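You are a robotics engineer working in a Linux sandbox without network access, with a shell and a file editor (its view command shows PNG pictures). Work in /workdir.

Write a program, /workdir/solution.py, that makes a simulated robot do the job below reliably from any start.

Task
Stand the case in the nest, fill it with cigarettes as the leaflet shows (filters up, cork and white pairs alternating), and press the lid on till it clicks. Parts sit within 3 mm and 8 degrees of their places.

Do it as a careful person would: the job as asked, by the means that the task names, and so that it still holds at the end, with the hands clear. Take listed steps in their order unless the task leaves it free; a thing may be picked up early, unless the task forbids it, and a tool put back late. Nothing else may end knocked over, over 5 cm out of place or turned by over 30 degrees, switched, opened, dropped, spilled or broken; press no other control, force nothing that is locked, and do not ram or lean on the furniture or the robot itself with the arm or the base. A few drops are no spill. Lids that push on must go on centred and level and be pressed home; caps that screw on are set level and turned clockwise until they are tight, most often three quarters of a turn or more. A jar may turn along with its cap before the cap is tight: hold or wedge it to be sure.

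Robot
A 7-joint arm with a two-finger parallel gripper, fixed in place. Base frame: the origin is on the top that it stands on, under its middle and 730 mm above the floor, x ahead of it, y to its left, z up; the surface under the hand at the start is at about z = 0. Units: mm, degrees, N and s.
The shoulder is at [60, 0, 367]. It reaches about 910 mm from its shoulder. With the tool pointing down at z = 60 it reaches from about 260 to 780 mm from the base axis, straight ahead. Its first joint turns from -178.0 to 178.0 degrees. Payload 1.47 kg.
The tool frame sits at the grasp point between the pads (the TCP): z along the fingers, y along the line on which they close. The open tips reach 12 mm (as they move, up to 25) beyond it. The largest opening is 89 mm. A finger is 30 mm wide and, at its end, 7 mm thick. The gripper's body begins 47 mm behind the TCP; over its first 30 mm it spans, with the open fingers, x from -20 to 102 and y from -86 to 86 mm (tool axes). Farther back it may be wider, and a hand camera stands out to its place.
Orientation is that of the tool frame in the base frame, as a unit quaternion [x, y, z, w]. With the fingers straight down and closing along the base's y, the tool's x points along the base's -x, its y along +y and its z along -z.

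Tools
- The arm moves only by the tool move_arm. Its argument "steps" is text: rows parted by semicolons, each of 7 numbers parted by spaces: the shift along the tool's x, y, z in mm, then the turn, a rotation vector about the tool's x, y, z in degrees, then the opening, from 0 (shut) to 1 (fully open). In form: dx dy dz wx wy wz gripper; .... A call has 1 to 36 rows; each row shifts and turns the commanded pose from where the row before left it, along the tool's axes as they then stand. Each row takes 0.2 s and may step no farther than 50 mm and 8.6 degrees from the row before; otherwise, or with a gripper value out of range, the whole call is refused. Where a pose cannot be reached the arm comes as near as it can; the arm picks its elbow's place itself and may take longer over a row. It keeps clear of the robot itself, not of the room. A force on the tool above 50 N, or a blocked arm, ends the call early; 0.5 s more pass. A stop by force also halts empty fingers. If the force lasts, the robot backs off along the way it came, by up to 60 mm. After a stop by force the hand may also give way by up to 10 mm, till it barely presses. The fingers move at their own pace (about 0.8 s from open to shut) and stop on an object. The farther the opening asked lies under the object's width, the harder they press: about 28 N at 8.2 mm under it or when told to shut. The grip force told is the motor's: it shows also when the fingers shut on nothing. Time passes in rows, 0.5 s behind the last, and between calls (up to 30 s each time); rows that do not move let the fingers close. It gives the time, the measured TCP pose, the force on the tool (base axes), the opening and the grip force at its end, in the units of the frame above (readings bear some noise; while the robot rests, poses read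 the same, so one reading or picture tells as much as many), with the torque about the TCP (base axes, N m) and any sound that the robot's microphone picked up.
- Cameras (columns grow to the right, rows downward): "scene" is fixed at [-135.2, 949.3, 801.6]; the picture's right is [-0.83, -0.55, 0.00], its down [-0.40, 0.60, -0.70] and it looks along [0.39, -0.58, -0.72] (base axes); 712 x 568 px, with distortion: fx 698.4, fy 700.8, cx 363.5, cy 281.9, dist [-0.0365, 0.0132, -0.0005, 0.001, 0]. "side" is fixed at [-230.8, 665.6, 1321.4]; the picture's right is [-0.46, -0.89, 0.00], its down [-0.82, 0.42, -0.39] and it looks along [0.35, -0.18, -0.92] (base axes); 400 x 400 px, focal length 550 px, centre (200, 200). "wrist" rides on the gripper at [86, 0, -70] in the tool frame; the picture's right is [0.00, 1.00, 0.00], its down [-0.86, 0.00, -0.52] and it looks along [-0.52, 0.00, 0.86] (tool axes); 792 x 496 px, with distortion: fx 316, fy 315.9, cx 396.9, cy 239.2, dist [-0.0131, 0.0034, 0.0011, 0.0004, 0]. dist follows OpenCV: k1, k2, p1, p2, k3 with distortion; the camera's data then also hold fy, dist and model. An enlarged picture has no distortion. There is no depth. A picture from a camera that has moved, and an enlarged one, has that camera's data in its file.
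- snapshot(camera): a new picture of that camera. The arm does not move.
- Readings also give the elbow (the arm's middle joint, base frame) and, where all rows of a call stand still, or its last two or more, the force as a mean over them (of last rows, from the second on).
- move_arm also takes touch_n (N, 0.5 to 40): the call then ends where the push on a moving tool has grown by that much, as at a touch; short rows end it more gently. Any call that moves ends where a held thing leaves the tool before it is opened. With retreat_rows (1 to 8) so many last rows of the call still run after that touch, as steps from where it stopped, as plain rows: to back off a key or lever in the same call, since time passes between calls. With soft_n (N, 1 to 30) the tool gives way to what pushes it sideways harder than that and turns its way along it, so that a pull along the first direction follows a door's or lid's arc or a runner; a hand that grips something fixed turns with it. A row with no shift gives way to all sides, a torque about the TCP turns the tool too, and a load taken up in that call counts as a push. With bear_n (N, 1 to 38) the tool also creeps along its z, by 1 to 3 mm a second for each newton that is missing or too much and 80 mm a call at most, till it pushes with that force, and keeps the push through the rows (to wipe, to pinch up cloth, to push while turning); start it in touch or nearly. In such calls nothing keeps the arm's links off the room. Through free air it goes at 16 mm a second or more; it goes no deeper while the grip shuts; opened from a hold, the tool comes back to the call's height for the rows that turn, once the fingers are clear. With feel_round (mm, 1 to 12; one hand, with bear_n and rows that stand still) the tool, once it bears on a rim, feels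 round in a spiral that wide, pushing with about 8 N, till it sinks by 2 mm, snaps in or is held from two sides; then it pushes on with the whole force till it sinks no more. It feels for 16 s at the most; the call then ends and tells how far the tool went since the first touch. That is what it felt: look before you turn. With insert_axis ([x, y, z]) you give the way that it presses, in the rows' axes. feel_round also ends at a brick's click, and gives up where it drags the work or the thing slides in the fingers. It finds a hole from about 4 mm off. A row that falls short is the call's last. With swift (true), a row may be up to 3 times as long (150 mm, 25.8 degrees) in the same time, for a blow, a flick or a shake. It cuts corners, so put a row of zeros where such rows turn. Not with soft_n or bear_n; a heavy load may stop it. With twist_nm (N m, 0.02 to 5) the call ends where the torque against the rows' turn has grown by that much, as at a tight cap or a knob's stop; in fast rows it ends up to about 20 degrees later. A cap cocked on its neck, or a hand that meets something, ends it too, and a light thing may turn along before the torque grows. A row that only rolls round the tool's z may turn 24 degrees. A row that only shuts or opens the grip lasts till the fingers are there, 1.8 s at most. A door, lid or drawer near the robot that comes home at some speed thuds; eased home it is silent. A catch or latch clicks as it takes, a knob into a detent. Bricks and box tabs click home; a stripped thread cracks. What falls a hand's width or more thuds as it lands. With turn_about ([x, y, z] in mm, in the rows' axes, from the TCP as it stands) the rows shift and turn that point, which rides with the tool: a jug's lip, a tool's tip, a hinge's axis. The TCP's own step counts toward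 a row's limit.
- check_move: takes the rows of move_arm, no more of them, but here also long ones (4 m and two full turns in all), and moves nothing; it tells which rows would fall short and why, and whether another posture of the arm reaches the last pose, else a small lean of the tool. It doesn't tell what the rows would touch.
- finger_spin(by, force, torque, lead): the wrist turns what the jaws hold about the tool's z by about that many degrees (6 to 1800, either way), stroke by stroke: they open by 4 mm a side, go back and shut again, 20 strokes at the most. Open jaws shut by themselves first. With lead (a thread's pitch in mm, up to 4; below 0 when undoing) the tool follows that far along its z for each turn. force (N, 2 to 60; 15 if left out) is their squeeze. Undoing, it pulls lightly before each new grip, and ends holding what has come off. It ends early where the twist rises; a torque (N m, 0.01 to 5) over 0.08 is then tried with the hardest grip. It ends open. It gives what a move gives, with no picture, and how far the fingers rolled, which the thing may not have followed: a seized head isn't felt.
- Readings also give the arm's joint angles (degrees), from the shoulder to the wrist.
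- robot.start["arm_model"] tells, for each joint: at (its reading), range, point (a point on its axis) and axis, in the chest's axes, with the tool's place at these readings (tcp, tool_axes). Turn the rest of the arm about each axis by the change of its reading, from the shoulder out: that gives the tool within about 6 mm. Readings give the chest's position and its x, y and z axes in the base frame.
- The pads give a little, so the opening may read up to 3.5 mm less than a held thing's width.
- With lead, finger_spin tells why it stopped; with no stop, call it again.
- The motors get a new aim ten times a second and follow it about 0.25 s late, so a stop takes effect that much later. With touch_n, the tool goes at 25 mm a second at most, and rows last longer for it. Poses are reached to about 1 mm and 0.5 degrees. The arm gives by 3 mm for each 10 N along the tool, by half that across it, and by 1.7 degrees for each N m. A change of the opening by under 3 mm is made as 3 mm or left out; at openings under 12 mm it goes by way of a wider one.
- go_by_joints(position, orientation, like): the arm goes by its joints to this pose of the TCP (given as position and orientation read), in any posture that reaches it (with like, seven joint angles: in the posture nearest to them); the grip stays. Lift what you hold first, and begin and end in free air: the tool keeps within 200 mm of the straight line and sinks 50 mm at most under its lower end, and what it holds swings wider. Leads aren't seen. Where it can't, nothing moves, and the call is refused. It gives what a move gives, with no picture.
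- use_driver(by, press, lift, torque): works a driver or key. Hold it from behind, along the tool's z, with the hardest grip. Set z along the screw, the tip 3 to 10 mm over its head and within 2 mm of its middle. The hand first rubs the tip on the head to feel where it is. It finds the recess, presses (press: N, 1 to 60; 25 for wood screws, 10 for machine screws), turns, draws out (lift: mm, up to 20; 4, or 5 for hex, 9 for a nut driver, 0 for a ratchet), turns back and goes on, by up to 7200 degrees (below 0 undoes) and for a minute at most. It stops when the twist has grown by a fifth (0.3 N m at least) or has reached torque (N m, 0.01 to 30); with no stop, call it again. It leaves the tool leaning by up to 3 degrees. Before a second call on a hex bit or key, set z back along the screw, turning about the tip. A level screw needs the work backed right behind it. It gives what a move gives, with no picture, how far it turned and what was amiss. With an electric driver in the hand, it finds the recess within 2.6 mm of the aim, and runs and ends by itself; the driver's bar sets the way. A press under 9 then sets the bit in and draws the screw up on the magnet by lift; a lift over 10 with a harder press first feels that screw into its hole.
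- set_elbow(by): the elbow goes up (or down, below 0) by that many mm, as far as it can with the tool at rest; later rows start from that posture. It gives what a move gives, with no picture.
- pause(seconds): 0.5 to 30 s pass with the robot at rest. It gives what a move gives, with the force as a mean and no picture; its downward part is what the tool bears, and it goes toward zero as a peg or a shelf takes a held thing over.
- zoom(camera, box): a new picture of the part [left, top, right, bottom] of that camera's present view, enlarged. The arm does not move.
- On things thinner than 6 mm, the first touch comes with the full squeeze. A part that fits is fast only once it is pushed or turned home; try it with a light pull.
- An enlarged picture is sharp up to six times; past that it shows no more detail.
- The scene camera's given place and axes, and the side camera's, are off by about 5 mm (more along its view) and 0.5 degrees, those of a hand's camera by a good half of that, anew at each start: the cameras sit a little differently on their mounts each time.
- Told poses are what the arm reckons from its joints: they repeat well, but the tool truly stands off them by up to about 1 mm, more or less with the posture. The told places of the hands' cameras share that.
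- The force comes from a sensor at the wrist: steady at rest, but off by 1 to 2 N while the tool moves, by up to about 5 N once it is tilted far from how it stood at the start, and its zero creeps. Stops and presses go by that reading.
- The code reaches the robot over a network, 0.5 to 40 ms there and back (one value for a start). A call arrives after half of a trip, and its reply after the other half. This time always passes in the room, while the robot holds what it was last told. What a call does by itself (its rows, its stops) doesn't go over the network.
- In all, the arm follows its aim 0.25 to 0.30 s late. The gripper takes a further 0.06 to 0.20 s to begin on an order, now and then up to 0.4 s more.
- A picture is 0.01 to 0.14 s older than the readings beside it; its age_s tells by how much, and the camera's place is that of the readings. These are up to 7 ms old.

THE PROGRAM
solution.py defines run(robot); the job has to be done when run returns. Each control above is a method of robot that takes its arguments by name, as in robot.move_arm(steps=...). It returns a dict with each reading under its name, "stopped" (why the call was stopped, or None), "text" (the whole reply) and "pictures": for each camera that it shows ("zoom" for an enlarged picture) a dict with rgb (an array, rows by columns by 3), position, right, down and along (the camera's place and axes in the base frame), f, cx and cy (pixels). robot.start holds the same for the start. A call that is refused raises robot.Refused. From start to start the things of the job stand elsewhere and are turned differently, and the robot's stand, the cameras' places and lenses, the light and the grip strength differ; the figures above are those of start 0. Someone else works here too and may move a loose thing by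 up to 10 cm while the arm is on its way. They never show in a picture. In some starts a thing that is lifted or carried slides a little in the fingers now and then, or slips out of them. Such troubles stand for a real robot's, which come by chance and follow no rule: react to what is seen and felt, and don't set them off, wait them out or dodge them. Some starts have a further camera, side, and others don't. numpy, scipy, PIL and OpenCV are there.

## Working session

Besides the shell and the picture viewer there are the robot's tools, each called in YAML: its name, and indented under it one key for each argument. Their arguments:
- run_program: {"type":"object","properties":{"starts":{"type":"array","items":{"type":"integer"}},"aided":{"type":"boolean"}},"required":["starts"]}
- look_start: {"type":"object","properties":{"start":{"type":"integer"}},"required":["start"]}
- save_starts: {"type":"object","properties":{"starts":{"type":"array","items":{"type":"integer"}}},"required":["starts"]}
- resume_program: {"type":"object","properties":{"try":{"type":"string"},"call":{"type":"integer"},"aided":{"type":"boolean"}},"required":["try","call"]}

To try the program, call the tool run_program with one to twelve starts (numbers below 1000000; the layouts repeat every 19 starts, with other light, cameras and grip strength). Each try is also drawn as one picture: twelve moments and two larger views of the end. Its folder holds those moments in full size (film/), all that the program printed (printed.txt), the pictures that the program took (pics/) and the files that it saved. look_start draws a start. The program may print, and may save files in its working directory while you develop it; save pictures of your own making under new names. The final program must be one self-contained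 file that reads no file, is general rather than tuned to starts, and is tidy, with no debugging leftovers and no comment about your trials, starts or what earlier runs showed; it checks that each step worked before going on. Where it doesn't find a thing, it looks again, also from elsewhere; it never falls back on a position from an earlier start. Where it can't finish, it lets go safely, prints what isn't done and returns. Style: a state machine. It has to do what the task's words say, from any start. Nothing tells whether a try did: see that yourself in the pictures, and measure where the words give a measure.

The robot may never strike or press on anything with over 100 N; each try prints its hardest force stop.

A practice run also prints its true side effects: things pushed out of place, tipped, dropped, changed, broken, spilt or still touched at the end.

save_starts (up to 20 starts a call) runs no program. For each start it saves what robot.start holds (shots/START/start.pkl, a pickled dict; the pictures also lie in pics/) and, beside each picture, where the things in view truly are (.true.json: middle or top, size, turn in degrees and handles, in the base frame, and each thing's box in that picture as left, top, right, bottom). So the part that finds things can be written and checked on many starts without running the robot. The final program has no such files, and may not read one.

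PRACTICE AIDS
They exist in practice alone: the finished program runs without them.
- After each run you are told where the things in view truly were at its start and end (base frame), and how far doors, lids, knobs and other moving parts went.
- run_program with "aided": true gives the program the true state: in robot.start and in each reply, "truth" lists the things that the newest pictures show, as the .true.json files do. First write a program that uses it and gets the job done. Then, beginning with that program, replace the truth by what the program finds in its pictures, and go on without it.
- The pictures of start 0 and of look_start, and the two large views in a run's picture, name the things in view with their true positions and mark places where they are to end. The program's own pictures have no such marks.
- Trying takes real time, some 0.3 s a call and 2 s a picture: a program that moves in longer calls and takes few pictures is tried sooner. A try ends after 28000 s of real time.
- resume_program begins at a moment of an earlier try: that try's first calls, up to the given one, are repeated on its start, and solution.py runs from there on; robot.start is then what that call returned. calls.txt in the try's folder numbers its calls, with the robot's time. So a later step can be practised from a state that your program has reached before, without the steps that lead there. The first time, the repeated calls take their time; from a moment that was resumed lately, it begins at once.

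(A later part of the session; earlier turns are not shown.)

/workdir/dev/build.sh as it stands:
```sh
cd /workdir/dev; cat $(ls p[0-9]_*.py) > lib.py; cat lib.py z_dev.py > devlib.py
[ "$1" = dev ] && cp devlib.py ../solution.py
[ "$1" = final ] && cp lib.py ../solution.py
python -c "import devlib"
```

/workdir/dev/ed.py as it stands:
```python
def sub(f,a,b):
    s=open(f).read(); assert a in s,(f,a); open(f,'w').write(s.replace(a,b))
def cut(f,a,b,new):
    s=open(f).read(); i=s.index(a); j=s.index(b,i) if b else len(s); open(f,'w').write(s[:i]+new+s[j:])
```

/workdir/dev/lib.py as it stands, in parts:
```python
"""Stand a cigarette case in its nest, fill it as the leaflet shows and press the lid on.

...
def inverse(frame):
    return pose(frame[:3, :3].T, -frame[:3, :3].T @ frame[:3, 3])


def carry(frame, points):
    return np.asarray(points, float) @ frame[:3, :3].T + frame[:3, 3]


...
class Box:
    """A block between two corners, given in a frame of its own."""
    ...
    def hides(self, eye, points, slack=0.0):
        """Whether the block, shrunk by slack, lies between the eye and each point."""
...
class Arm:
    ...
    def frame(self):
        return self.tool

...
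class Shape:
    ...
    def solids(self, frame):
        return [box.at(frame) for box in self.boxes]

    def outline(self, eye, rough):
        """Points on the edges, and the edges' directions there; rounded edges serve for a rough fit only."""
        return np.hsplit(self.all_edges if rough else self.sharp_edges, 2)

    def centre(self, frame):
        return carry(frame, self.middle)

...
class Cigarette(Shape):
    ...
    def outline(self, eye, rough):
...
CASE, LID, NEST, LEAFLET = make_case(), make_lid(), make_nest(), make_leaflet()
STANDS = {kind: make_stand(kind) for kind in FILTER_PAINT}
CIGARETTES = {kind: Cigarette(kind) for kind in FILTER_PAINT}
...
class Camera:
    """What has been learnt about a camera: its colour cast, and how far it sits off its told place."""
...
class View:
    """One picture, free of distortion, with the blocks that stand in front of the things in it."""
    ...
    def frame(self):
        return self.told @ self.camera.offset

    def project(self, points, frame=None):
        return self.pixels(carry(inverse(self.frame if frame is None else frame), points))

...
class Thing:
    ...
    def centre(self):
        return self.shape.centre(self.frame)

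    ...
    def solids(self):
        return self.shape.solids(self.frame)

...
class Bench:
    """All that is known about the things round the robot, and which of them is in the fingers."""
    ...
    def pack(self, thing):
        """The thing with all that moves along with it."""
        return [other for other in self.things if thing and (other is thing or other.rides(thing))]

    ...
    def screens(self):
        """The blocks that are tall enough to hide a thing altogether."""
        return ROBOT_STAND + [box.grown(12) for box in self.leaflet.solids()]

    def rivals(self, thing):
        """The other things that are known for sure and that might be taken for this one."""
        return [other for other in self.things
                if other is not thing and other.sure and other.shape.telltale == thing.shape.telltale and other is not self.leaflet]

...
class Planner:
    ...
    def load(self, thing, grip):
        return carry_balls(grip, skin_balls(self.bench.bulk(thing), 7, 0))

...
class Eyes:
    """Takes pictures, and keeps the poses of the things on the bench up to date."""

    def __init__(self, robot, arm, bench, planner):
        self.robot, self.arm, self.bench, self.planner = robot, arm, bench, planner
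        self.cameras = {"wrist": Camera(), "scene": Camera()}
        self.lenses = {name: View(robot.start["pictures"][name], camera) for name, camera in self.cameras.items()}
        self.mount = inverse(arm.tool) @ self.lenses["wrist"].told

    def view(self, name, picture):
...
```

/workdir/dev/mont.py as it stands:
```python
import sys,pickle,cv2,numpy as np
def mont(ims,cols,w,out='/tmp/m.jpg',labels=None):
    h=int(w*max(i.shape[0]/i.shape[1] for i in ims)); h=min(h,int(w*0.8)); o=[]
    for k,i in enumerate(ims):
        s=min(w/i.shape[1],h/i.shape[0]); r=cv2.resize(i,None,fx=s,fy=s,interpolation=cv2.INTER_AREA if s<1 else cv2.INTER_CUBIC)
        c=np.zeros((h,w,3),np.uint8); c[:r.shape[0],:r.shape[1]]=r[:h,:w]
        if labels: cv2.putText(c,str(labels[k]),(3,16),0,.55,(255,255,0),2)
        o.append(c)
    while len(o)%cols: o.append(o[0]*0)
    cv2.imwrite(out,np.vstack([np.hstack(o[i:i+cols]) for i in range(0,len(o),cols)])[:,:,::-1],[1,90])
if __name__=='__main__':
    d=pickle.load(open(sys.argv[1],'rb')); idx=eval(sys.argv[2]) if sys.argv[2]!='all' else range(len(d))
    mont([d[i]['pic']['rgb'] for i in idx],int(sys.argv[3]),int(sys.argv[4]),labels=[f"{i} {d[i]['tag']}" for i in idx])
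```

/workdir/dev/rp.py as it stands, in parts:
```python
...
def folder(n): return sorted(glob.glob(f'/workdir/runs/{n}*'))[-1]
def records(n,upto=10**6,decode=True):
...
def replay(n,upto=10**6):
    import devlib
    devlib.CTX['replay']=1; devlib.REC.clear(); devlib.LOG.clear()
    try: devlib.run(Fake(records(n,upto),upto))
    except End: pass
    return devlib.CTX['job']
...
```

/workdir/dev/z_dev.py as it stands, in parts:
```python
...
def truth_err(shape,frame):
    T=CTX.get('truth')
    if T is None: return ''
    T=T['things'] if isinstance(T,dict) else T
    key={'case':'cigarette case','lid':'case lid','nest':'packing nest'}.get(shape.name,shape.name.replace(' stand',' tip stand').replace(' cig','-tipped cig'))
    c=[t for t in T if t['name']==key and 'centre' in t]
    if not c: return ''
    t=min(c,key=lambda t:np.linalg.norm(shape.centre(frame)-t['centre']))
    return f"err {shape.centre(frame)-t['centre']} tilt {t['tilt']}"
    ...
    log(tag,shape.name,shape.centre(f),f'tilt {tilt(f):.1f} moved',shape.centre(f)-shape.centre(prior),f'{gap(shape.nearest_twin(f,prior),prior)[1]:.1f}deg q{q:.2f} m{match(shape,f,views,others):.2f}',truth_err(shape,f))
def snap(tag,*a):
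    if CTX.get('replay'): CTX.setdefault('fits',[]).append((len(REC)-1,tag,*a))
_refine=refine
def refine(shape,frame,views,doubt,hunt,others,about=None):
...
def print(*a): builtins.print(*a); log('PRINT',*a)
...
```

View /workdir/runs/016_start22/film.png

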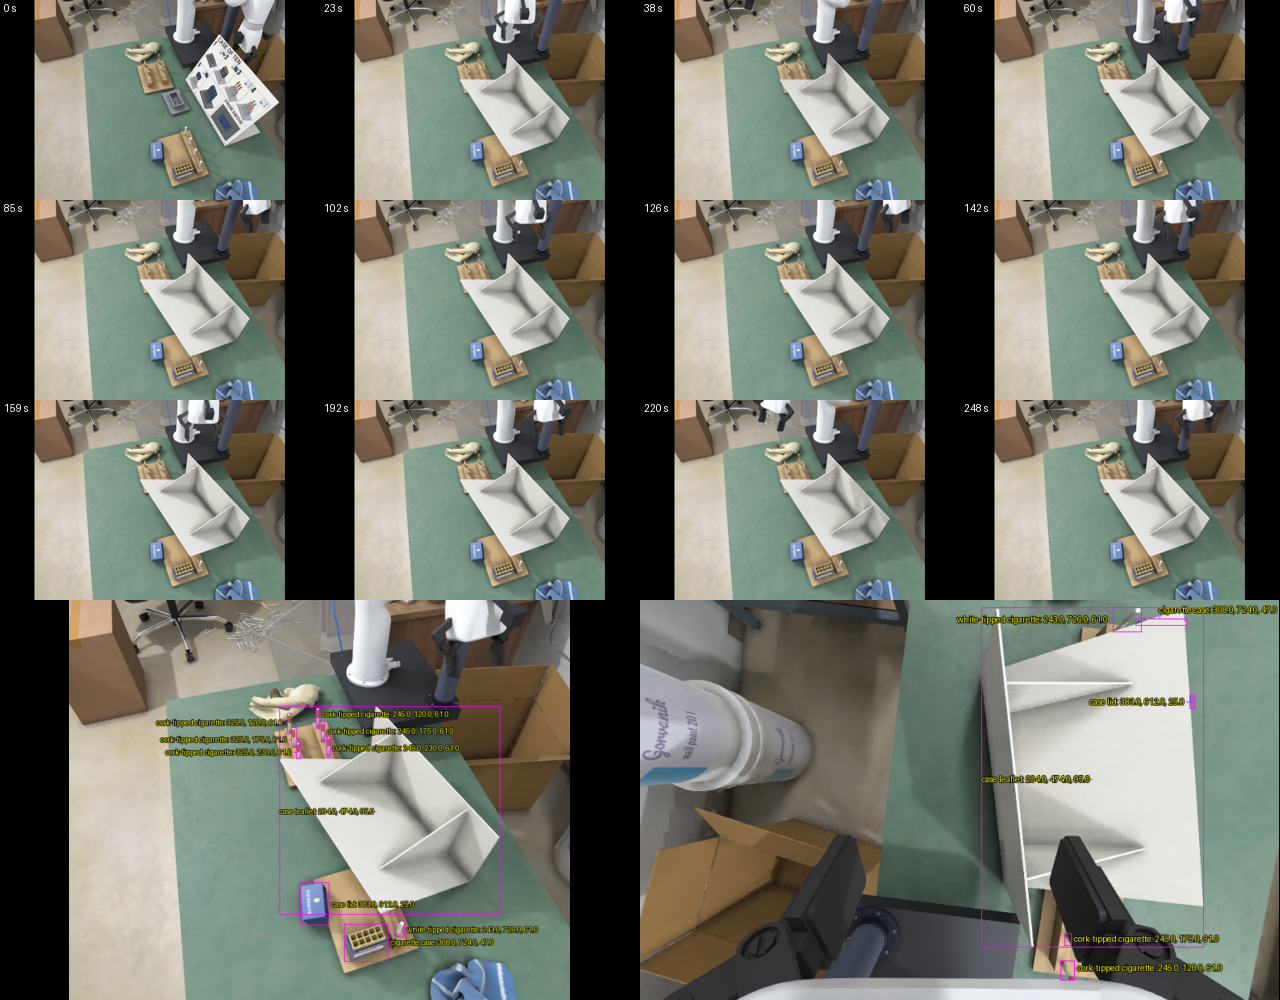

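```bash
cd /workdir/runs; head -12 016_start22/log.txt | cut -c1-200; head -12 016_start22/calls.txt | cut -c1-200; cd ../dev; python - <<'EOF'
from rp import *
R=records('016_start22',12,False)
for n,k,r in R: print(n,r.get('position'),r.get('joint angles'),r.get('contact_force'))
EOF
```

```text
[8] PRINT survey: the stands are not to be found
[18] PRINT survey: the stands are not to be found
[27] PRINT survey: the stands are not to be found
[36] PRINT survey: the stands are not to be found
[46] PRINT survey: the stands are not to be found
[55] PRINT survey: the stands are not to be found
[64] PRINT survey: the leaflet is not to be found
[74] PRINT survey: the stands are not to be found
[83] PRINT survey: the stands are not to be found
[92] PRINT survey: the leaflet is not to be found
[102] PRINT survey: the stands are not to be found
[111] PRINT survey: the stands are not to be found
1 0.8 s move_arm
2 5.8 s move_arm
3 5.8 s snapshot
4 7.8 s move_arm
5 7.8 s snapshot
6 10.0 s move_arm
7 10.0 s snapshot
8 10.0 s snapshot
9 17.4 s move_arm
10 18.1 s move_arm
11 20.7 s move_arm
12 20.7 s snapshot
start [-66.6, 366.0, 246.1] [103.2, -9.1, 5.8, 141.1, 1.3, 48.1, -71.7] [0.0, 0.0, 0.0]
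move_arm [-66.4, 366.1, 246.1] [103.2, -9.1, 5.8, 141.1, 1.3, 48.1, -71.7] [0.0, 0.1, 0.0]
move_arm [432.8, 143.9, 400.3] [35.8, -37.2, -13.1, 147.3, -13.5, 41.6, 10.3] [0.3, -1.2, -0.1]
snapshot None None None
move_arm [283.2, 332.4, 400.0] [59.5, -36.1, -3.0, 147.4, -3.1, 40.6, 2.6] [0.3, -0.8, -1.3]
snapshot None None None
move_arm [50.8, 399.7, 399.5] [83.2, -36.5, 7.2, 147.5, 7.4, 40.8, -5.5] [-0.2, 0.1, -1.9]
snapshot None None None
snapshot None None None
move_arm [51.3, 399.5, 399.5] [83.3, -36.4, 7.1, 147.5, 7.5, 40.8, -5.5] [-0.4, 0.1, -1.9]
move_arm [51.3, 399.5, 399.5] [83.3, -36.4, 7.1, 147.5, 7.5, 40.8, -5.5] [-0.3, 0.0, -1.9]
move_arm [370.4, 253.8, 400.5] [48.5, -36.0, -8.2, 146.8, -8.3, 41.4, 6.3] [0.2, -0.9, -1.1]
snapshot None None None
```

```bash
cd /workdir/runs; grep -n "lid" 016_start24/log.txt | cut -c1-170; echo; awk -F'[][]' '$2>255' 016_start26/log.txt | cut -c1-170 | head -50
```

```text
3:[17] suggest lid [344.  53.  27.] [ 198. -261.   30.] [ 274. -269.   26.] 5.8s err [ 0.2 -0.6 -2.3] tilt 90
8:[40] identify lid [343.7  53.3  28.8] tilt 89.0 moved [-0.4 -0.1  2.1] 79.9deg q0.88 m1.00 err [-0.3 -0.7 -0.2] tilt 90
121:[270] identify lid [343.6  53.   29. ] tilt 89.4 moved [-0.2 -0.3  0.2] 1.4deg q0.81 m1.00 err [ 0.6 -0.   0. ] tilt 90
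122:[270] choose lid 2 w72/89 skew 14 lean 46/45 head 162/77 to [503.8 164.9  74.7] 1.2s
124:[276] identify lid [343.5  53.3  29. ] tilt 89.2 moved [-0.   0.3 -0. ] 1.5deg q0.76 m0.99 err [ 0.5  0.3 -0. ] tilt 90
125:[276] choose lid 2 w72/89 skew 14 lean 46/45 head 163/77 to [503.8 164.9  74.7] 1.2s
127:[282] identify lid [343.5  52.7  29.4] tilt 89.3 moved [-0.  -0.6  0.4] 0.9deg q0.84 m0.99 err [ 0.5 -0.3  0.4] tilt 90
128:[282] choose lid 2 w72/89 skew 14 lean 46/45 head 164/77 to [503.8 164.9  74.7] 1.1s
130:[288] identify lid [343.4  52.9  28.9] tilt 89.3 moved [-0.2  0.2 -0.5] 0.6deg q0.85 m0.96 err [ 0.4 -0.1 -0.1] tilt 90
131:[288] choose lid 2 w72/89 skew 14 lean 46/45 head 164/77 to [503.8 164.9  74.7] 0.8s
133:[294] identify lid [343.6  52.8  28.9] tilt 89.1 moved [ 0.2 -0.   0. ] 1.6deg q0.86 m0.95 err [ 0.6 -0.2 -0.1] tilt 90
134:[294] choose lid 2 w72/89 skew 14 lean 45/45 head 162/77 to [503.8 164.9  74.7] 0.8s
136:[300] identify lid [343.6  52.7  29.2] tilt 89.1 moved [ 0.  -0.1  0.3] 2.6deg q0.75 m0.98 err [ 0.6 -0.3  0.2] tilt 90
137:[300] choose lid 2 w72/89 skew 14 lean 33/60 head 165/77 to [503.8 164.9  74.7] 0.9s
138:[302] confirm lid [342.4  53.6  29. ] tilt 89.8 moved [-1.2  0.9 -0.2] 1.2deg q0.98 m0.99 err [-0.6  0.6  0. ] tilt 90
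141:[309]   held(2) lid [507.5 162.6 176. ] tilt 12.3 moved [ 2.9 -1.9 -2.3] 12.9deg q0.23 m0.73 err [-0.5 -1.4 -1. ] tilt 7
142:[309] PRINT deliver: the lid cannot be made out in the fingers
144:[314]   held(2) lid [505.5 161.1 176.3] tilt 13.4 moved [ 1.5 -2.9 -2.4] 13.3deg q0.25 m0.76 err [-1.5 -2.9 -1.7] tilt 7
145:[314] PRINT deliver: the lid cannot be made out in the fingers
147:[319]   held(2) lid [505.7 161.4 175.8] tilt 14.6 moved [ 1.6 -3.1 -3.4] 14.6deg q0.26 m0.78 err [-1.3 -2.6 -2.2] tilt 7
148:[319] PRINT deliver: the lid cannot be made out in the fingers
149:[323]   held(1) lid [ 487.9 -263.4   10.3] tilt 1.0 moved [  7.7 -13.5 -33.5] 1.3deg q0.16 m0.88 err [  9.9 -12.4 -32.7] tilt 7
150:[323] PRINT deliver: the lid cannot be made out in the fingers
151:[327]   held(1) lid [ 481.2 -251.3   45.1] tilt 1.6 moved [ 0.8 -1.3  1.2] 1.7deg q0.27 m0.52 err [3.2 0.7 2.1] tilt 7
152:[327] PRINT deliver: the lid cannot be made out in the fingers
154:[333] PRINT Not done: the lid has not clicked home

[258]   target case [271.9 355.5  50.9] tilt 0.0 moved [ 0.1  1.1 -0. ] 1.0deg q0.64 m0.87 err [2.9 2.5 0.9] tilt 0
[259]   held(2) lid [277.  360.3 176.7] tilt 1.7 moved [ 5.3  5.8 -1.8] 1.5deg q0.68 m0.85 err [ 3.   2.3 -0.3] tilt 1
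[261]   target case [271.5 355.3  50.9] tilt 0.0 moved [-0.4 -0.2 -0. ] 0.1deg q0.68 m0.88 err [2.5 2.3 0.9] tilt 0
[262]   held(2) lid [272.  355.9 179.1] tilt 1.1 moved [-0.1 -0.1 -0.2] 1.0deg q0.73 m0.82 err [ 3.   1.9 -0.9] tilt 1
[265]   target case [271.8 355.6  50.9] tilt 0.0 moved [ 0.3  0.3 -0. ] 0.2deg q0.68 m0.86 err [2.8 2.6 0.9] tilt 0
[266]   held(2) lid [271.3 355.6 152.7] tilt 0.3 moved [ 0.1  0.3 -0. ] 0.2deg q0.75 m0.80 err [ 2.3  2.6 -1.3] tilt 0
[268]   REPLY move_arm stopped in row 18: touch [281.1, 368.2, 119.6] | None [0.4, 1.2, -2.0] 71.3
[269] lowered lid [271.7 355.3  83.2] [ 0.5  1.3 -2.1]
[275] identify lid [270.2 354.9 111.4] tilt 0.8 moved [-1.3 -0.4  4.2] 0.5deg q0.61 m0.91 err [2.2 0.9 3.4] tilt 1
[275] choose lid 2 w72/88 skew 0 lean 1/0 head 52/53 to [271.8 355.6  74.9] 0.9s
[277] confirm lid [270.1 355.7 110.7] tilt 0.9 moved [-0.   0.8 -0.7] 0.4deg q0.69 m0.96 err [2.1 1.7 2.7] tilt 1
[279] grip True 71.3
[283]   target case [270.6 353.8  50.9] tilt 0.0 moved [-1.3 -1.9  0. ] 0.3deg q0.84 m0.78 err [ 1.6 -0.2  0.9] tilt 0
[284]   held(2) lid [271.4 354.7 177.7] tilt 1.0 moved [-0.7 -0.8 -1.2] 0.9deg q0.80 m0.90 err [1.4 1.7 1.7] tilt 1
[287]   target case [270.6 354.   50.9] tilt 0.0 moved [ 0.1  0.2 -0. ] 0.2deg q0.94 m0.74 err [ 1.6 -0.   0.9] tilt 0
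[288]   held(2) lid [270.1 353.7 152.9] tilt 0.3 moved [-0.  -0.1 -0.2] 0.2deg q0.80 m0.88 err [1.1 1.7 0.9] tilt 1
[290]   REPLY move_arm stopped in row 17: touch [271.3, 355.5, 127.8] | None [0.6, 0.8, -0.6] 71.3
[294]   target case [253.  334.7  51.5] tilt 0.0 moved [-17.6 -19.2   0.6] 0.0deg q0.28 m0.61 err [-16.  -17.3 -42.5] tilt 0
[294] PRINT deliver: the case is not where it was seen
[299] identify case [282.6 334.9  43.3] tilt 179.1 moved [ 12.  -19.1  -7.6] 179.1deg q0.38 m0.51 err [  16.6  -23.1 -140.7] tilt 1
[302]   REPLY move_arm  [290.6, 356.4, 261.8] | thud [0.4, 0.0, -0.6] 71.3
[303] identify nest [270.8 354.   18. ] tilt 0.0 moved [0.9 0.9 0.1] 1.4deg q0.43 m0.79 err [1.8 0.  0. ] tilt 0
[308] suggest nest [272. 352.  18.] [ 60. 144.  18.] 1.5s err [ 3.1 -2.1  0. ] tilt 0
[312] identify nest [270.7 352.5  17.9] tilt 0.0 moved [-1.4  0.6 -0.1] 1.3deg q0.70 m0.98 err [ 1.7 -1.5 -0.1] tilt 0
[317] suggest case [149. 318.  37.] 2.3s err [ 1.3 -2.4  1.2] tilt 90
[321] identify case [149.2 320.1  35.4] tilt 89.6 moved [-0.1  2.5 -1.8] 1.4deg q0.61 m0.89 err [ 1.2  0.1 -0.6] tilt 90
[324]   held(1) lid [ 60.7 479.4  44.2] tilt 0.4 moved [ 0.2 -0.   0.4] 0.1deg q0.88 m0.90 err [-0.3  1.4  1.2] tilt 0
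[326]   REPLY move_arm stopped in row 10: touch [59.5, 481.3, 43.7] | None [0.7, 0.3, 0.0] 71.3
[327] lowered lid [ 59.5 480.3   1.4] [ 0.6  0.2 -0.1]
[329] choose case 2 NONE 1.0s
[329] choose case 36 NONE 1.1s
[329] choose case 36 w72/88 skew 0 lean 22/68 head 145/-168 to [-17.3 375.3  17.4] 1.3s
[331] confirm case [148.  320.9  36.3] tilt 89.9 moved [-1.1  0.8  0.9] 0.8deg q0.75 m0.90 err [0.  0.9 0.3] tilt 90
[333] grip True 70.3
[338]   held(1) case [-17.8 336.9  40.7] tilt 89.3 moved [-7.4 -3.4  3. ] 24.8deg q0.71 m1.00 err [ -2.8  -2.1 -16.3] tilt 84
[340]   held(1) case [-10.6 340.5  40.2] tilt 89.9 moved [-0.5  0.1  2.3] 1.7deg q0.61 m1.00 err [  4.4  -0.5 -13.8] tilt 84
[342] lowered case [-17.5 375.3  16.5] [-0.5  0.2 -2.7]
[348] identify case [-10.1 344.9  18.7] tilt 89.7 moved [0.  4.8 2.4] 2.9deg q0.87 m0.89 err [0.9 0.9 0.7] tilt 90
[348] choose case 2 NONE 2.2s
[348] choose case 36 NONE 2.8s
[348] choose case 36 w72/88 skew 0 lean 0/0 head 105/97 to [-14.1 645.8  17.4] 0.1s
[349] PRINT fetch: there is no free way
[350] choose case 2 NONE 2.1s
[350] choose case 36 NONE 2.9s
[350] choose case 36 w72/88 skew 0 lean 0/0 head 105/97 to [-14.1 645.8  17.4] 0.1s
[351] PRINT fetch: there is no free way
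[352] choose case 2 NONE 2.2s
[352] choose case 36 NONE 2.9s
[352] choose case 36 w72/88 skew 0 lean 0/0 head 105/97 to [-14.1 645.8  17.4] 0.1s
[353] PRINT fetch: there is no free way
```

```bash
cd /workdir/runs; awk -F'[][]' '$2>38 && $2<100' 016_start27/log.txt | cut -c1-170 | head -40; echo; awk -F'[][]' '$2>325' 016_start27/log.txt | cut -c1-170 | head -44
```

```text
[39] identify lid [392.7  29.4  27. ] tilt 84.1 moved [ 1.9  1.3 -2.1] 69.6deg q0.76 m0.89 err [ 0.7 -0.6 -0. ] tilt 84
[43] identify case [ 486.2 -107.7   18. ] tilt 89.7 moved [ 2.6  0.7 -3.3] 2.5deg q0.66 m0.92 err [ 1.2  0.3 -0. ] tilt 90
[43] choose case 2 NONE 0.5s
[43] choose case 36 NONE 0.3s
[43] choose case 36 w72/88 skew 0 lean 15/15 head -17/52 to [308.  321.5  17.4] 0.2s
[45] confirm case [ 486.  -107.    18.3] tilt 89.8 moved [-0.1  0.7  0.4] 0.1deg q0.75 m0.96 err [1.  1.  0.3] tilt 90
[47] grip True 70.8
[51]   held(1) case [330.4 350.6  38.4] tilt 89.9 moved [0.3 0.1 0.7] 0.2deg q0.76 m0.88 err [0.4 0.6 1.4] tilt 90
[53]   REPLY move_arm stopped in row 10: touch [323.8, 341.8, 36.7] | None [0.1, -0.1, 0.8] 70.8
[54] lowered case [308.4 322.   19.2] [0.1 0.2 0.7]
[60] identify case [331.6 349.5  20.5] tilt 93.6 moved [ 1.  -0.9  1.3] 3.7deg q0.59 m0.94 err [1.6 0.5 2.5] tilt 90
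[60] choose case 2 w72/88 skew 0 lean 49/45 head 52/28 to [484.  139.5  14. ] 0.7s
[62] confirm case [330.8 350.1  19.6] tilt 93.5 moved [-0.8  0.6 -0.9] 0.4deg q0.82 m0.67 err [0.8 1.1 1.6] tilt 90
[64] grip True 70.8
[70]   target nest [484.1 139.5  18. ] tilt 0.0 moved [0. 0. 0.] 0.4deg q0.97 m1.00 err [0.1 0.5 0. ] tilt 0
[71]   held(2) case [486.  140.5 107.2] tilt 3.8 moved [ 2.5  1.1 -1.1] 4.0deg q0.83 m0.75 err [1.  0.5 1.2] tilt 3
[73]   target nest [484.1 139.5  18. ] tilt 0.0 moved [0. 0. 0.] 0.0deg q0.00 m1.00 err [0.1 0.5 0. ] tilt 0
[73] PRINT deliver: the nest is not where it was seen
[78] identify nest [484.4 139.1  18. ] tilt 0.0 moved [ 0.4 -0.4 -0. ] 0.7deg q0.49 m0.99 err [ 0.4  0.1 -0. ] tilt 0
[83] suggest nest [484. 138.  18.] 1.7s err [-0.2 -1.2 -0. ] tilt 0
[86]   REPLY move_arm stopped in row 11: the held thing left the tool [486.6, 135.1, 218.0] | thud [0.2, -0.2, 0.3] 63.6
[87] PRINT recover: the thing slipped out of the fingers
[92] identify nest [484.1 139.5  18. ] tilt 0.0 moved [ 0.4  1.7 -0. ] 0.0deg q0.82 m0.68 err [ 0.1  0.5 -0. ] tilt 0
[96] identify case [493.2 148.   15. ] tilt 94.3 moved [ -4.4  22.7 -23.9] 135.9deg q0.30 m0.64 err [-60.8  14.  -22. ] tilt 105

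[327]   target case [483.7 138.9  50.2] tilt 0.0 moved [0.2 0.  0. ] 0.1deg q0.69 m0.60 err [ 0.7 -0.1  0.2] tilt 0
[328]   held(2) white cigarette [484.  153.5 183.1] tilt 0.3 moved [0.4 0.2 1.4] 0.1deg q0.91 m0.50 err [1.  0.5 1.1] tilt 0
[331]   target case [483.4 139.   50.2] tilt 0.0 moved [-0.3  0.1  0. ] 0.1deg q0.85 m0.60 err [0.4 0.  0.2] tilt 0
[332]   held(2) white cigarette [482.7 152.7 144.4] tilt 0.4 moved [-0.2 -0.  -0.3] 0.0deg q0.93 m0.42 err [0.7 0.7 1.4] tilt 0
[334] lowered white cigarette [483.1 153.2  42.9] [0.  0.1 0.5]
[337] incell white cigarette [482.8 152.7  68.9] tilt 0.0 moved [-0.3 -0.4  0.7] 0.0deg q1.00 m0.93 err [0.8 0.7 0.9] tilt 0
[341] identify lid [392.7  29.6  27.7] tilt 83.7 moved [0.1 0.2 0.8] 0.9deg q0.83 m0.86 err [ 0.7 -0.4  0.7] tilt 84
[341] choose lid 2 w72/89 skew 14 lean 53/37 head 1/28 to [483.4 139.   74.2] 2.1s
[343] confirm lid [392.   30.6  28. ] tilt 83.7 moved [-0.7  1.   0.3] 0.5deg q0.93 m0.96 err [0.  0.6 1. ] tilt 84
[345] grip True 73.6
[349]   target case [483.8 140.2  50.2] tilt 0.0 moved [ 0.4  1.2 -0. ] 0.1deg q0.67 m0.62 err [0.8 1.2 0.2] tilt 0
[350]   held(2) lid [479.6 139.8 175.3] tilt 5.0 moved [-3.9  0.9 -2.5] 5.1deg q0.39 m0.77 err [-1.4 -2.2 -2.7] tilt 11
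[350] PRINT deliver: the lid cannot be made out in the fingers
[354]   target case [484.4 140.5  50.6] tilt 0.0 moved [0.6 0.3 0.5] 0.1deg q0.75 m0.69 err [1.4 1.5 0.6] tilt 0
[355]   held(2) lid [480.1 140.8 175.4] tilt 7.5 moved [-3.3  1.  -2.5] 7.6deg q0.36 m0.82 err [-0.9 -1.2 -2.6] tilt 11
[355] PRINT deliver: the lid cannot be made out in the fingers
[359]   target case [484.3 140.4  50.6] tilt 0.0 moved [-0.  -0.1 -0. ] 0.1deg q0.72 m0.68 err [1.3 1.4 0.6] tilt 0
[360]   held(2) lid [479.4 140.5 175.2] tilt 14.5 moved [-5.5  0.5 -4.2] 14.6deg q0.38 m0.82 err [-2.6 -2.5 -3.8] tilt 11
[360] PRINT deliver: the lid cannot be made out in the fingers
[364]   held(1) lid [322.3 338.5  41.3] tilt 6.9 moved [ -9.2 -12.2  -2.5] 7.2deg q0.30 m0.95 err [ -5.7 -12.5  -2.7] tilt 11
[364] PRINT deliver: the lid cannot be made out in the fingers
[368]   held(1) lid [330.9 351.1  44.7] tilt 0.1 moved [0.6 0.9 0.4] 0.1deg q0.37 m0.60 err [4.9 0.1 0.7] tilt 11
[368] PRINT deliver: the lid cannot be made out in the fingers
[370]   REPLY move_arm stopped in row 20: touch [339.0, 365.4, 53.7] | None [0.2, -1.0, 0.9] 73.6
[377] identify lid [323.3 352.2  23.8] tilt 0.7 moved [-6.3  3.3 -6.9] 7.6deg q0.87 m0.74 err [ 0.3  0.2 -0.2] tilt 0
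[377] choose lid 2 w72/88 skew 0 lean 1/0 head 52/28 to [484.3 140.4  74.6] 0.1s
[379] confirm lid [323.4 351.6  24.3] tilt 0.4 moved [ 0.2 -0.5  0.5] 0.5deg q0.99 m0.97 err [ 0.4 -0.4  0.3] tilt 0
[381] grip True 70.8
[385]   target case [483.7 139.3  50.6] tilt 0.0 moved [-0.6 -1.   0. ] 0.2deg q0.85 m0.58 err [0.7 0.3 0.6] tilt 0
[386]   held(2) lid [485.2 140.7 179.4] tilt 0.6 moved [0.8 0.5 0.7] 0.3deg q0.74 m0.84 err [1.2 0.7 1.4] tilt 0
[389]   target case [483.5 139.4  50.6] tilt 0.0 moved [-0.2  0.  -0. ] 0.3deg q0.91 m0.49 err [0.5 0.4 0.6] tilt 0
[390]   held(2) lid [483.5 139.8 152. ] tilt 0.3 moved [-0.5 -0.1 -0.2] 0.1deg q0.72 m0.85 err [0.5 0.8 1. ] tilt 0
[392]   REPLY move_arm stopped in row 17: touch [483.8, 138.9, 116.8] | None [-0.2, 0.2, 1.2] 71.6
[393] lowered lid [483.1 139.5  76.1] [ 1.1 -0.2  0.6]
[399] identify lid [483.4 139.1  98.7] tilt 0.5 moved [ 0.3 -0.3 -1.4] 0.6deg q0.82 m0.98 err [ 0.4  0.1 -0.3] tilt 0
[402]   REPLY move_arm stopped in row 9: touch [483.1, 139.0, 147.6] | None [0.6, 0.0, 0.8] 0.0
[403]   REPLY move_arm  [485.0, 139.8, 146.4] | snap [-1.6, -0.3, 12.1] 0.0
[409] identify lid [484.3 139.2  98.2] tilt 1.7 moved [ 1.   0.1 -0.4] 1.5deg q0.74 m0.96 err [1.3 0.2 0.2] tilt 0
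[410] PRINT Done: the case is filled and shut.
```

```bash
cd /workdir/runs; awk -F'[][]' '$2<75' 016_start29/log.txt | cut -c1-170 | head -24; echo; grep -n -m1 -B14 -A6 "PRINT deliver" 016_start29/log.txt | cut -c1-170; echo; grep -A14 -B3 -m1 slipped 016_start33/log.txt | cut -c1-200
```

```text
[16] suggest nest [521. 150.  18.] [1016. -339.   18.] [1109. -166.   18.] [ 939. -371.   18.] 5.4s err [ 0.1  4.1 -0. ] tilt 0
[16] suggest case [432. -16.  37.] [316. 144.  36.] 7.4s err [0.2 2.  0.5] tilt 0
[16] suggest lid [312. 146.  23.] [ 220. -225.   25.] [ 260. -191.   32.] [ 290. -228.   27.] 5.7s err [-1.8  5.1 -3.4] tilt 90
[26] calib nest [520.9 146.3  18.2] tilt 0.0 moved [-1.4 -1.   0.2] 3.0deg q0.96 m0.98 err [-0.1  0.3  0.2] tilt 0
[26]   cam [ 2.6 -0.6  3.2] [ 1. -3.  7.]
[31] idstand cork stand [638.5 331.1  23. ] tilt 0.0 moved [-5.9 -9.1  0. ] 0.8deg q0.00 m0.88 err [-0.5  2.1  0. ] tilt 0
[35] idstand white stand [322.8  27.9  23. ] tilt 0.0 moved [-2.  -2.9  0. ] 0.0deg q0.00 m0.70 err [-1.2  2.9  0. ] tilt 0
[36] suggest lid [316. 144.  23.] [325. 170.  45.] [431.   1.  32.] [429. -26.  20.] 0.6s err [ 2.1  3.  -2.8] tilt 90
[37] suggest lid [ 188. -238.   21.] [ 183. -214.   31.] [ 259. -230.   28.] [321. 153.  30.] 1.0s err [-126.1 -378.9   -4.9] tilt 90
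[37] PRINT calibrate: the lid is not to be found
[55] suggest nest [521. 144.  18.] [ 857. -428.   18.] [1081. -142.   18.] [1068. -164.   18.] 5.1s err [-0.1 -1.6 -0. ] tilt 0
[55] suggest case [432. -17.  36.] [320. 144.  36.] [ 246. -258.   21.] [ 193. -243.   21.] 6.9s err [-0.4  1.2  0.2] tilt 0
[55] suggest lid [313. 145.  24.] [ 253. -248.   21.] [ 272. -210.   36.] [ 180. -248.   21.] 5.5s err [-0.6  4.4 -2.4] tilt 90
[65] calib nest [521.2 146.5  17.9] tilt 0.0 moved [ 1.8 -0.7 -0.1] 1.2deg q0.91 m0.98 err [ 0.2  0.5 -0.1] tilt 0
[65]   cam [ 3.3 -1.1  3.5] [-1. -4.  3.]
[70] idstand cork stand [637.8 330.5  23. ] tilt 0.0 moved [-4.7  3.4  0. ] 0.5deg q0.00 m0.89 err [-1.2  1.5  0. ] tilt 0
[74] idstand white stand [322.5  27.1  23. ] tilt 0.0 moved [-3.6 -1.7  0. ] 0.9deg q0.00 m0.76 err [-1.5  2.1  0. ] tilt 0

111-[266] choose white cigarette 24 w8/24 skew 0 lean 0/0 head 11/14 to [517.4 132.8  59.7] 0.1s
112-[268] racked white cigarette [405.8  44.7  61. ] tilt 0.0 moved [ 0.4 -1.2  0. ] 0.0deg q1.00 m0.72 err [-0.2 -0.3  0. ] tilt 0
113-[270] grip True 7.9
114-[274]   target case [522.3 146.2  50.7] tilt 0.0 moved [ 0.3  0.1 -0. ] 0.0deg q0.63 m0.59 err [0.3 0.2 0.7] tilt 0
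115-[275]   held(2) white cigarette [516.7 133.9 182.6] tilt 0.8 moved [0.1 0.3 0.2] 0.7deg q0.78 m0.38 err [-1.3 -0.1  0.6] tilt 0
116-[278]   target case [522.1 146.1  50.7] tilt 0.0 moved [-0.1 -0.1  0. ] 0.1deg q0.63 m0.60 err [0.1 0.1 0.7] tilt 0
117-[279]   held(2) white cigarette [517.7 132.2 145.6] tilt 0.2 moved [-0.1 -0.3  0.2] 0.4deg q0.83 m0.28 err [-0.3  0.2  0.6] tilt 1
118-[281] lowered white cigarette [518.6 133.1  44.1] [0.3 0.4 0.4]
119-[284] incell white cigarette [517.6 132.4  68.8] tilt 0.1 moved [ 0.1 -0.3  0.1] 0.1deg q1.00 m0.55 err [-0.4  0.4  0.8] tilt 0
120-[288] identify lid [313.9 141.5  26.9] tilt 89.6 moved [-0.1  0.1  0.6] 0.9deg q0.95 m0.93 err [-0.1  0.5  0.9] tilt 90
121-[288] choose lid 2 w72/88 skew 0 lean 39/53 head 29/-46 to [522.1 146.1  74.7] 1.2s
122-[290] confirm lid [314.3 141.9  26.4] tilt 89.4 moved [ 0.3  0.3 -0.5] 0.5deg q0.99 m1.01 err [0.3 0.9 0.4] tilt 90
123-[292] grip True 70.0
124-[296]   target case [522.5 148.5  51.1] tilt 0.0 moved [0.4 2.5 0.4] 0.3deg q0.91 m0.08 err [0.5 2.5 1.1] tilt 0
125:[296] PRINT deliver: the case is not where it was seen
126-[301] identify case [522.7 146.4  51. ] tilt 1.4 moved [0.5 0.4 0.4] 1.4deg q0.69 m0.32 err [0.7 0.4 1. ] tilt 0
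127-[305] identify nest [522.1 146.8  17.9] tilt 0.0 moved [ 1.3 -0.2 -0. ] 0.2deg q0.48 m0.91 err [ 1.1  0.8 -0.1] tilt 0
128-[310] suggest nest [520. 144.  18.] [743. 128.  18.] [568. -40.  18.] 1.5s err [-0.9 -2.2  0. ] tilt 0
129-[314] identify nest [522.  145.9  18. ] tilt 0.0 moved [ 1.9  2.1 -0. ] 0.9deg q0.56 m0.96 err [ 1.  -0.1 -0. ] tilt 0
130-[319] suggest case [545. 175.  23.] 2.4s err [ 23.   29.  -27.1] tilt 0
131-[323] identify case [548.8 188.4  35.5] tilt 176.4 moved [ 3.8 13.3 12.6] 99.2deg q0.54 m0.37 err [ 26.8  42.4 -14.5] tilt 0

[90] racked cork cigarette [304.4 620.2  61. ] tilt 0.2 moved [ 1.6 -0.9  0. ] 0.2deg q1.00 m0.76 err [-0.6  0.2  0. ] tilt 0
[92] grip True 7.7
[94]   REPLY move_arm stopped in row 10: the held thing left the tool [326.0, 432.5, 276.6] | thud [0.3, 0.3, -0.2] 4.8
[95] PRINT deliver: the thing slipped out of the fingers
[100] idstick cork cigarette [326.  432.7  49.8] tilt 0.3 moved [-0.2  0.2 -0.2] 6.9deg q0.50 m0.29 err [-10.    9.7 -18.2] tilt 0
[100] idstick cork cigarette [302.7 397.3  67.6] tilt 6.0 moved [-1.  -4.1 -3.2] 7.7deg q0.41 m0.27 err [-33.3 -25.7  -0.4] tilt 0
[100] idstick cork cigarette [313.8 412.5  61. ] tilt 5.9 moved [ 2.6  0.9 -9.8] 5.9deg q0.54 m0.50 err [-22.2 -10.5  -7. ] tilt 0
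[100] idstick cork cigarette [313.3 407.3  54.2] tilt 94.9 moved [-0.1 -0.6  0.1] 2.3deg q0.30 m0.24 err [-22.7 -15.7 -13.8] tilt 0
[100] idstick cork cigarette [306.2 410.7  26.3] tilt 73.5 moved [-11.5   9.2  -6.5] 2.4deg q0.59 m0.44 err [-29.8 -12.3 -41.7] tilt 0
[100] choose cork cigarette 24 NONE 0.4s
[100] choose cork cigarette 24 NONE 0.4s
[100] choose cork cigarette 36 NONE 0.4s
[100] PRINT fetch: the cork cigarette cannot be taken
[105] idstick cork cigarette [306.4 410.2  26.3] tilt 73.5 moved [ 0.2 -0.5 -0.1] 0.2deg q0.56 m0.21 err [-29.6 -12.8 -41.7] tilt 0
[105] idstick cork cigarette [321.6 403.9  71. ] tilt 0.1 moved [ 0.2 -0.3  0.2] 5.9deg q0.56 m0.20 err [-14.4 -19.1   3. ] tilt 0
[105] idstick cork cigarette [315.2 412.3  68.7] tilt 2.4 moved [-13.5  -2.1  -2.1] 4.1deg q0.50 m0.00 err [-20.8 -10.7   0.7] tilt 0
[105] idstick cork cigarette [298.8 423.2  45.2] tilt 28.9 moved [ 1.3 -0.8 -0.1] 1.6deg q0.32 m0.11 err [-37.2   0.2 -22.8] tilt 0
[105] idstick cork cigarette [305.  418.4  43.8] tilt 9.6 moved [ 1.  -2.1 -5.9] 7.3deg q0.50 m0.14 err [-31.   -4.6 -24.2] tilt 0
```

```bash
cd /workdir/dev; cat > /tmp/e.py <<'EOF'
from ed import sub,cut
cut('z_dev.py','def snap(tag','_refine=','''def pack(x):
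    if isinstance(x,View): return ('view',x.index,x.name,x.camera.offset.copy(),x.camera.table,pack(x.blinds))
    if isinstance(x,Box): return ('box',x.low,x.high,x.frame)
    if isinstance(x,Shape): return ('shape',x.name)
    if isinstance(x,list): return [pack(y) for y in x]
    return x
def snap(tag,*a):
    if CTX.get('replay') and not CTX.get('snapto'): return
    with open(CTX.get('snapto','snaps.pkl'),'ab') as f: pickle.dump((len(REC)-1,tag.strip(),[pack(x) for x in a]),f)
_view=Eyes.view
def view(s,name,picture):
    v=_view(s,name,picture); v.index,v.name=len(REC)-1,name; return v
Eyes.view=view
_sug=Bench.suggestions
def suggestions(s,thing,views,area):
    r=_sug(s,thing,views,area); snap('suggest',thing.shape,views,area,[b for o in s.rivals(thing) for b in o.solids()],s.screens(),r); return r
Bench.suggestions=suggestions
''')
EOF
PYTHONPATH=. python /tmp/e.py; sh build.sh; mkdir -p v16; cp devlib.py v16/
cat > sn.py <<'EOF'
"""load saved fits: snaps(run) -> list of (call, tag, args), truth(run,call)"""
import pickle,functools,cv2,numpy as np
from rp import folder,records
import lib
from lib import *
np.set_printoptions(linewidth=200,precision=1,suppress=True)
SH={s.name:s for s in (CASE,LID,NEST,*STANDS.values(),*CIGARETTES.values())}
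@functools.lru_cache(2)
def recs(run): return records(run,decode=False)
def unpack(x,run,cams):
    if isinstance(x,list): return [unpack(y,run,cams) for y in x]
    if isinstance(x,tuple) and x and isinstance(x[0],str):
        if x[0]=='box': return Box(*x[1:])
        if x[0]=='shape': return SH[x[1]]
        p=dict(list(recs(run)[x[1]][2]['pictures'].values())[0]); p['rgb']=cv2.imdecode(p['rgb'],1)
        c=cams.setdefault(x[2],Camera()); c.offset,c.table=x[3],x[4]
        v=View(p,c,unpack(x[5],run,cams)); v.index,v.name=x[1],x[2]; return v
    return x
def snaps(run,want=lambda call,tag,name:True):
    with open(folder(run)+'/snaps.pkl','rb') as f:
        while True:
            try: call,tag,a=pickle.load(f)
            except EOFError: return
            if want(call,tag,a[0][1]): yield call,tag,unpack(a,run,{})
def truth(run,call,shape):
    key={'case':'cigarette case','lid':'case lid','nest':'packing nest'}.get(shape.name,shape.name.replace(' stand',' tip stand').replace(' cig','-tipped cig'))
    for _,_,r in recs(run)[call::-1]:
        T=r.get('truth')
        if T is not None:
            c=[t for t in (T['things'] if isinstance(T,dict) else T) if t['name']==key and 'centre' in t]
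            if c: return c
    return []
def err(run,call,shape,f):
    c=truth(run,call,shape)
    if not c: return np.full(3,np.nan),np.nan
    t=min(c,key=lambda t:np.linalg.norm(shape.centre(f)-t['centre'])); return shape.centre(f)-t['centre'],t['tilt']
def draw(v,items):
    im=v.rgb.copy(); im[~v.known]=im[~v.known]//2+np.uint8([40,0,40])
    for sh,fr in items:
        own,_=sh.outline(carry(inverse(fr),v.frame[:3,3]),False); P=carry(fr,own); ok=np.ones(len(P),bool)
        for b in sh.solids(fr): ok&=~b.hides(v.frame[:3,3],P,.8)
        for p in v.project(P[ok]):
            if abs(p).max()<3000: cv2.circle(im,tuple(int(c*16) for c in p),24,(255,0,0),-1,16,4)
    return im
EOF
cat > resnap.py <<'EOF'
import sys,os; sys.path.insert(0,sys.argv[1])
import devlib,rp
for run in sys.argv[2:]:
    p=rp.folder(run)+'/snaps.pkl'
    if os.path.exists(p): os.remove(p)
    devlib.CTX['snapto']=p; rp.replay(run)
EOF
(python resnap.py v16 016_start29 016_start20 016_start33 > /tmp/a.txt 2>&1 &); python resnap.py v16 016_start24 016_start26 016_start27 016_start37 2>&1 | grep -E "calls|DIV|Error"; sleep 30; grep -E "calls|DIV|Error" /tmp/a.txt
```

```text
calls 334 cpu 90 mem 379
calls 362 cpu 124 mem 417
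calls 411 cpu 105 mem 459
calls 317 cpu 86 mem 459
calls 718 cpu 269 mem 595
calls 286 cpu 82 mem 599
calls 142 cpu 72 mem 599
```

```bash
cd /workdir/dev; cat > /tmp/v.py <<'EOF'
from sn import *
from mont import mont
ims=[];lab=[]
for run,calls in (('016_start24',[309]),('016_start27',[73,78,60]),('016_start29',[296,301]),('016_start26',[265,266])):
    for call,tag,a in snaps(run,lambda c,t,n:c in calls):
        for v in a[2]: ims.append(draw(v,[(a[0],a[-1][0])])); lab.append(f'{run[-2:]}:{call} {tag}')
mont(ims,4,400,labels=lab)
EOF
PYTHONPATH=. python /tmp/v.py
```

```text
Traceback (most recent call last):
  File "/tmp/v.py", line 1, in <module>
    from sn import *
  File "/workdir/dev/sn.py", line 2, in <module>
    import pickle,functools,cv2,numpy as np
ModuleNotFoundError: No module named 'cv2'
```

View /tmp/m.jpg

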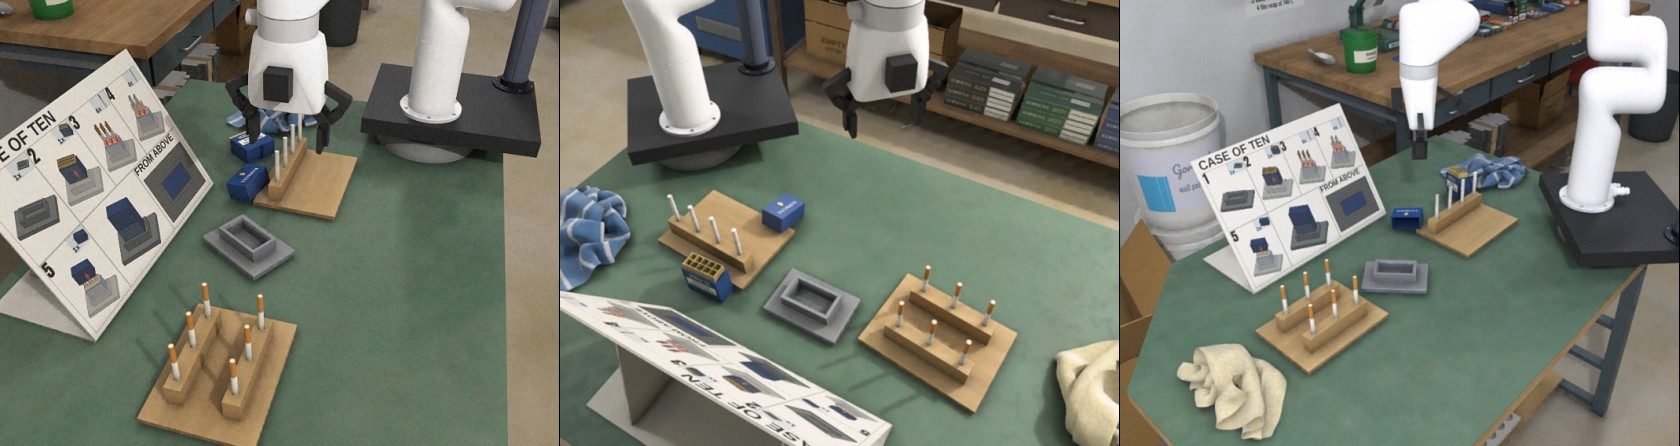

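```bash
cd /workdir/dev; echo $PYTHONPATH; cp /tmp/v.py v.py; python v.py
```

```text
(no output)
```

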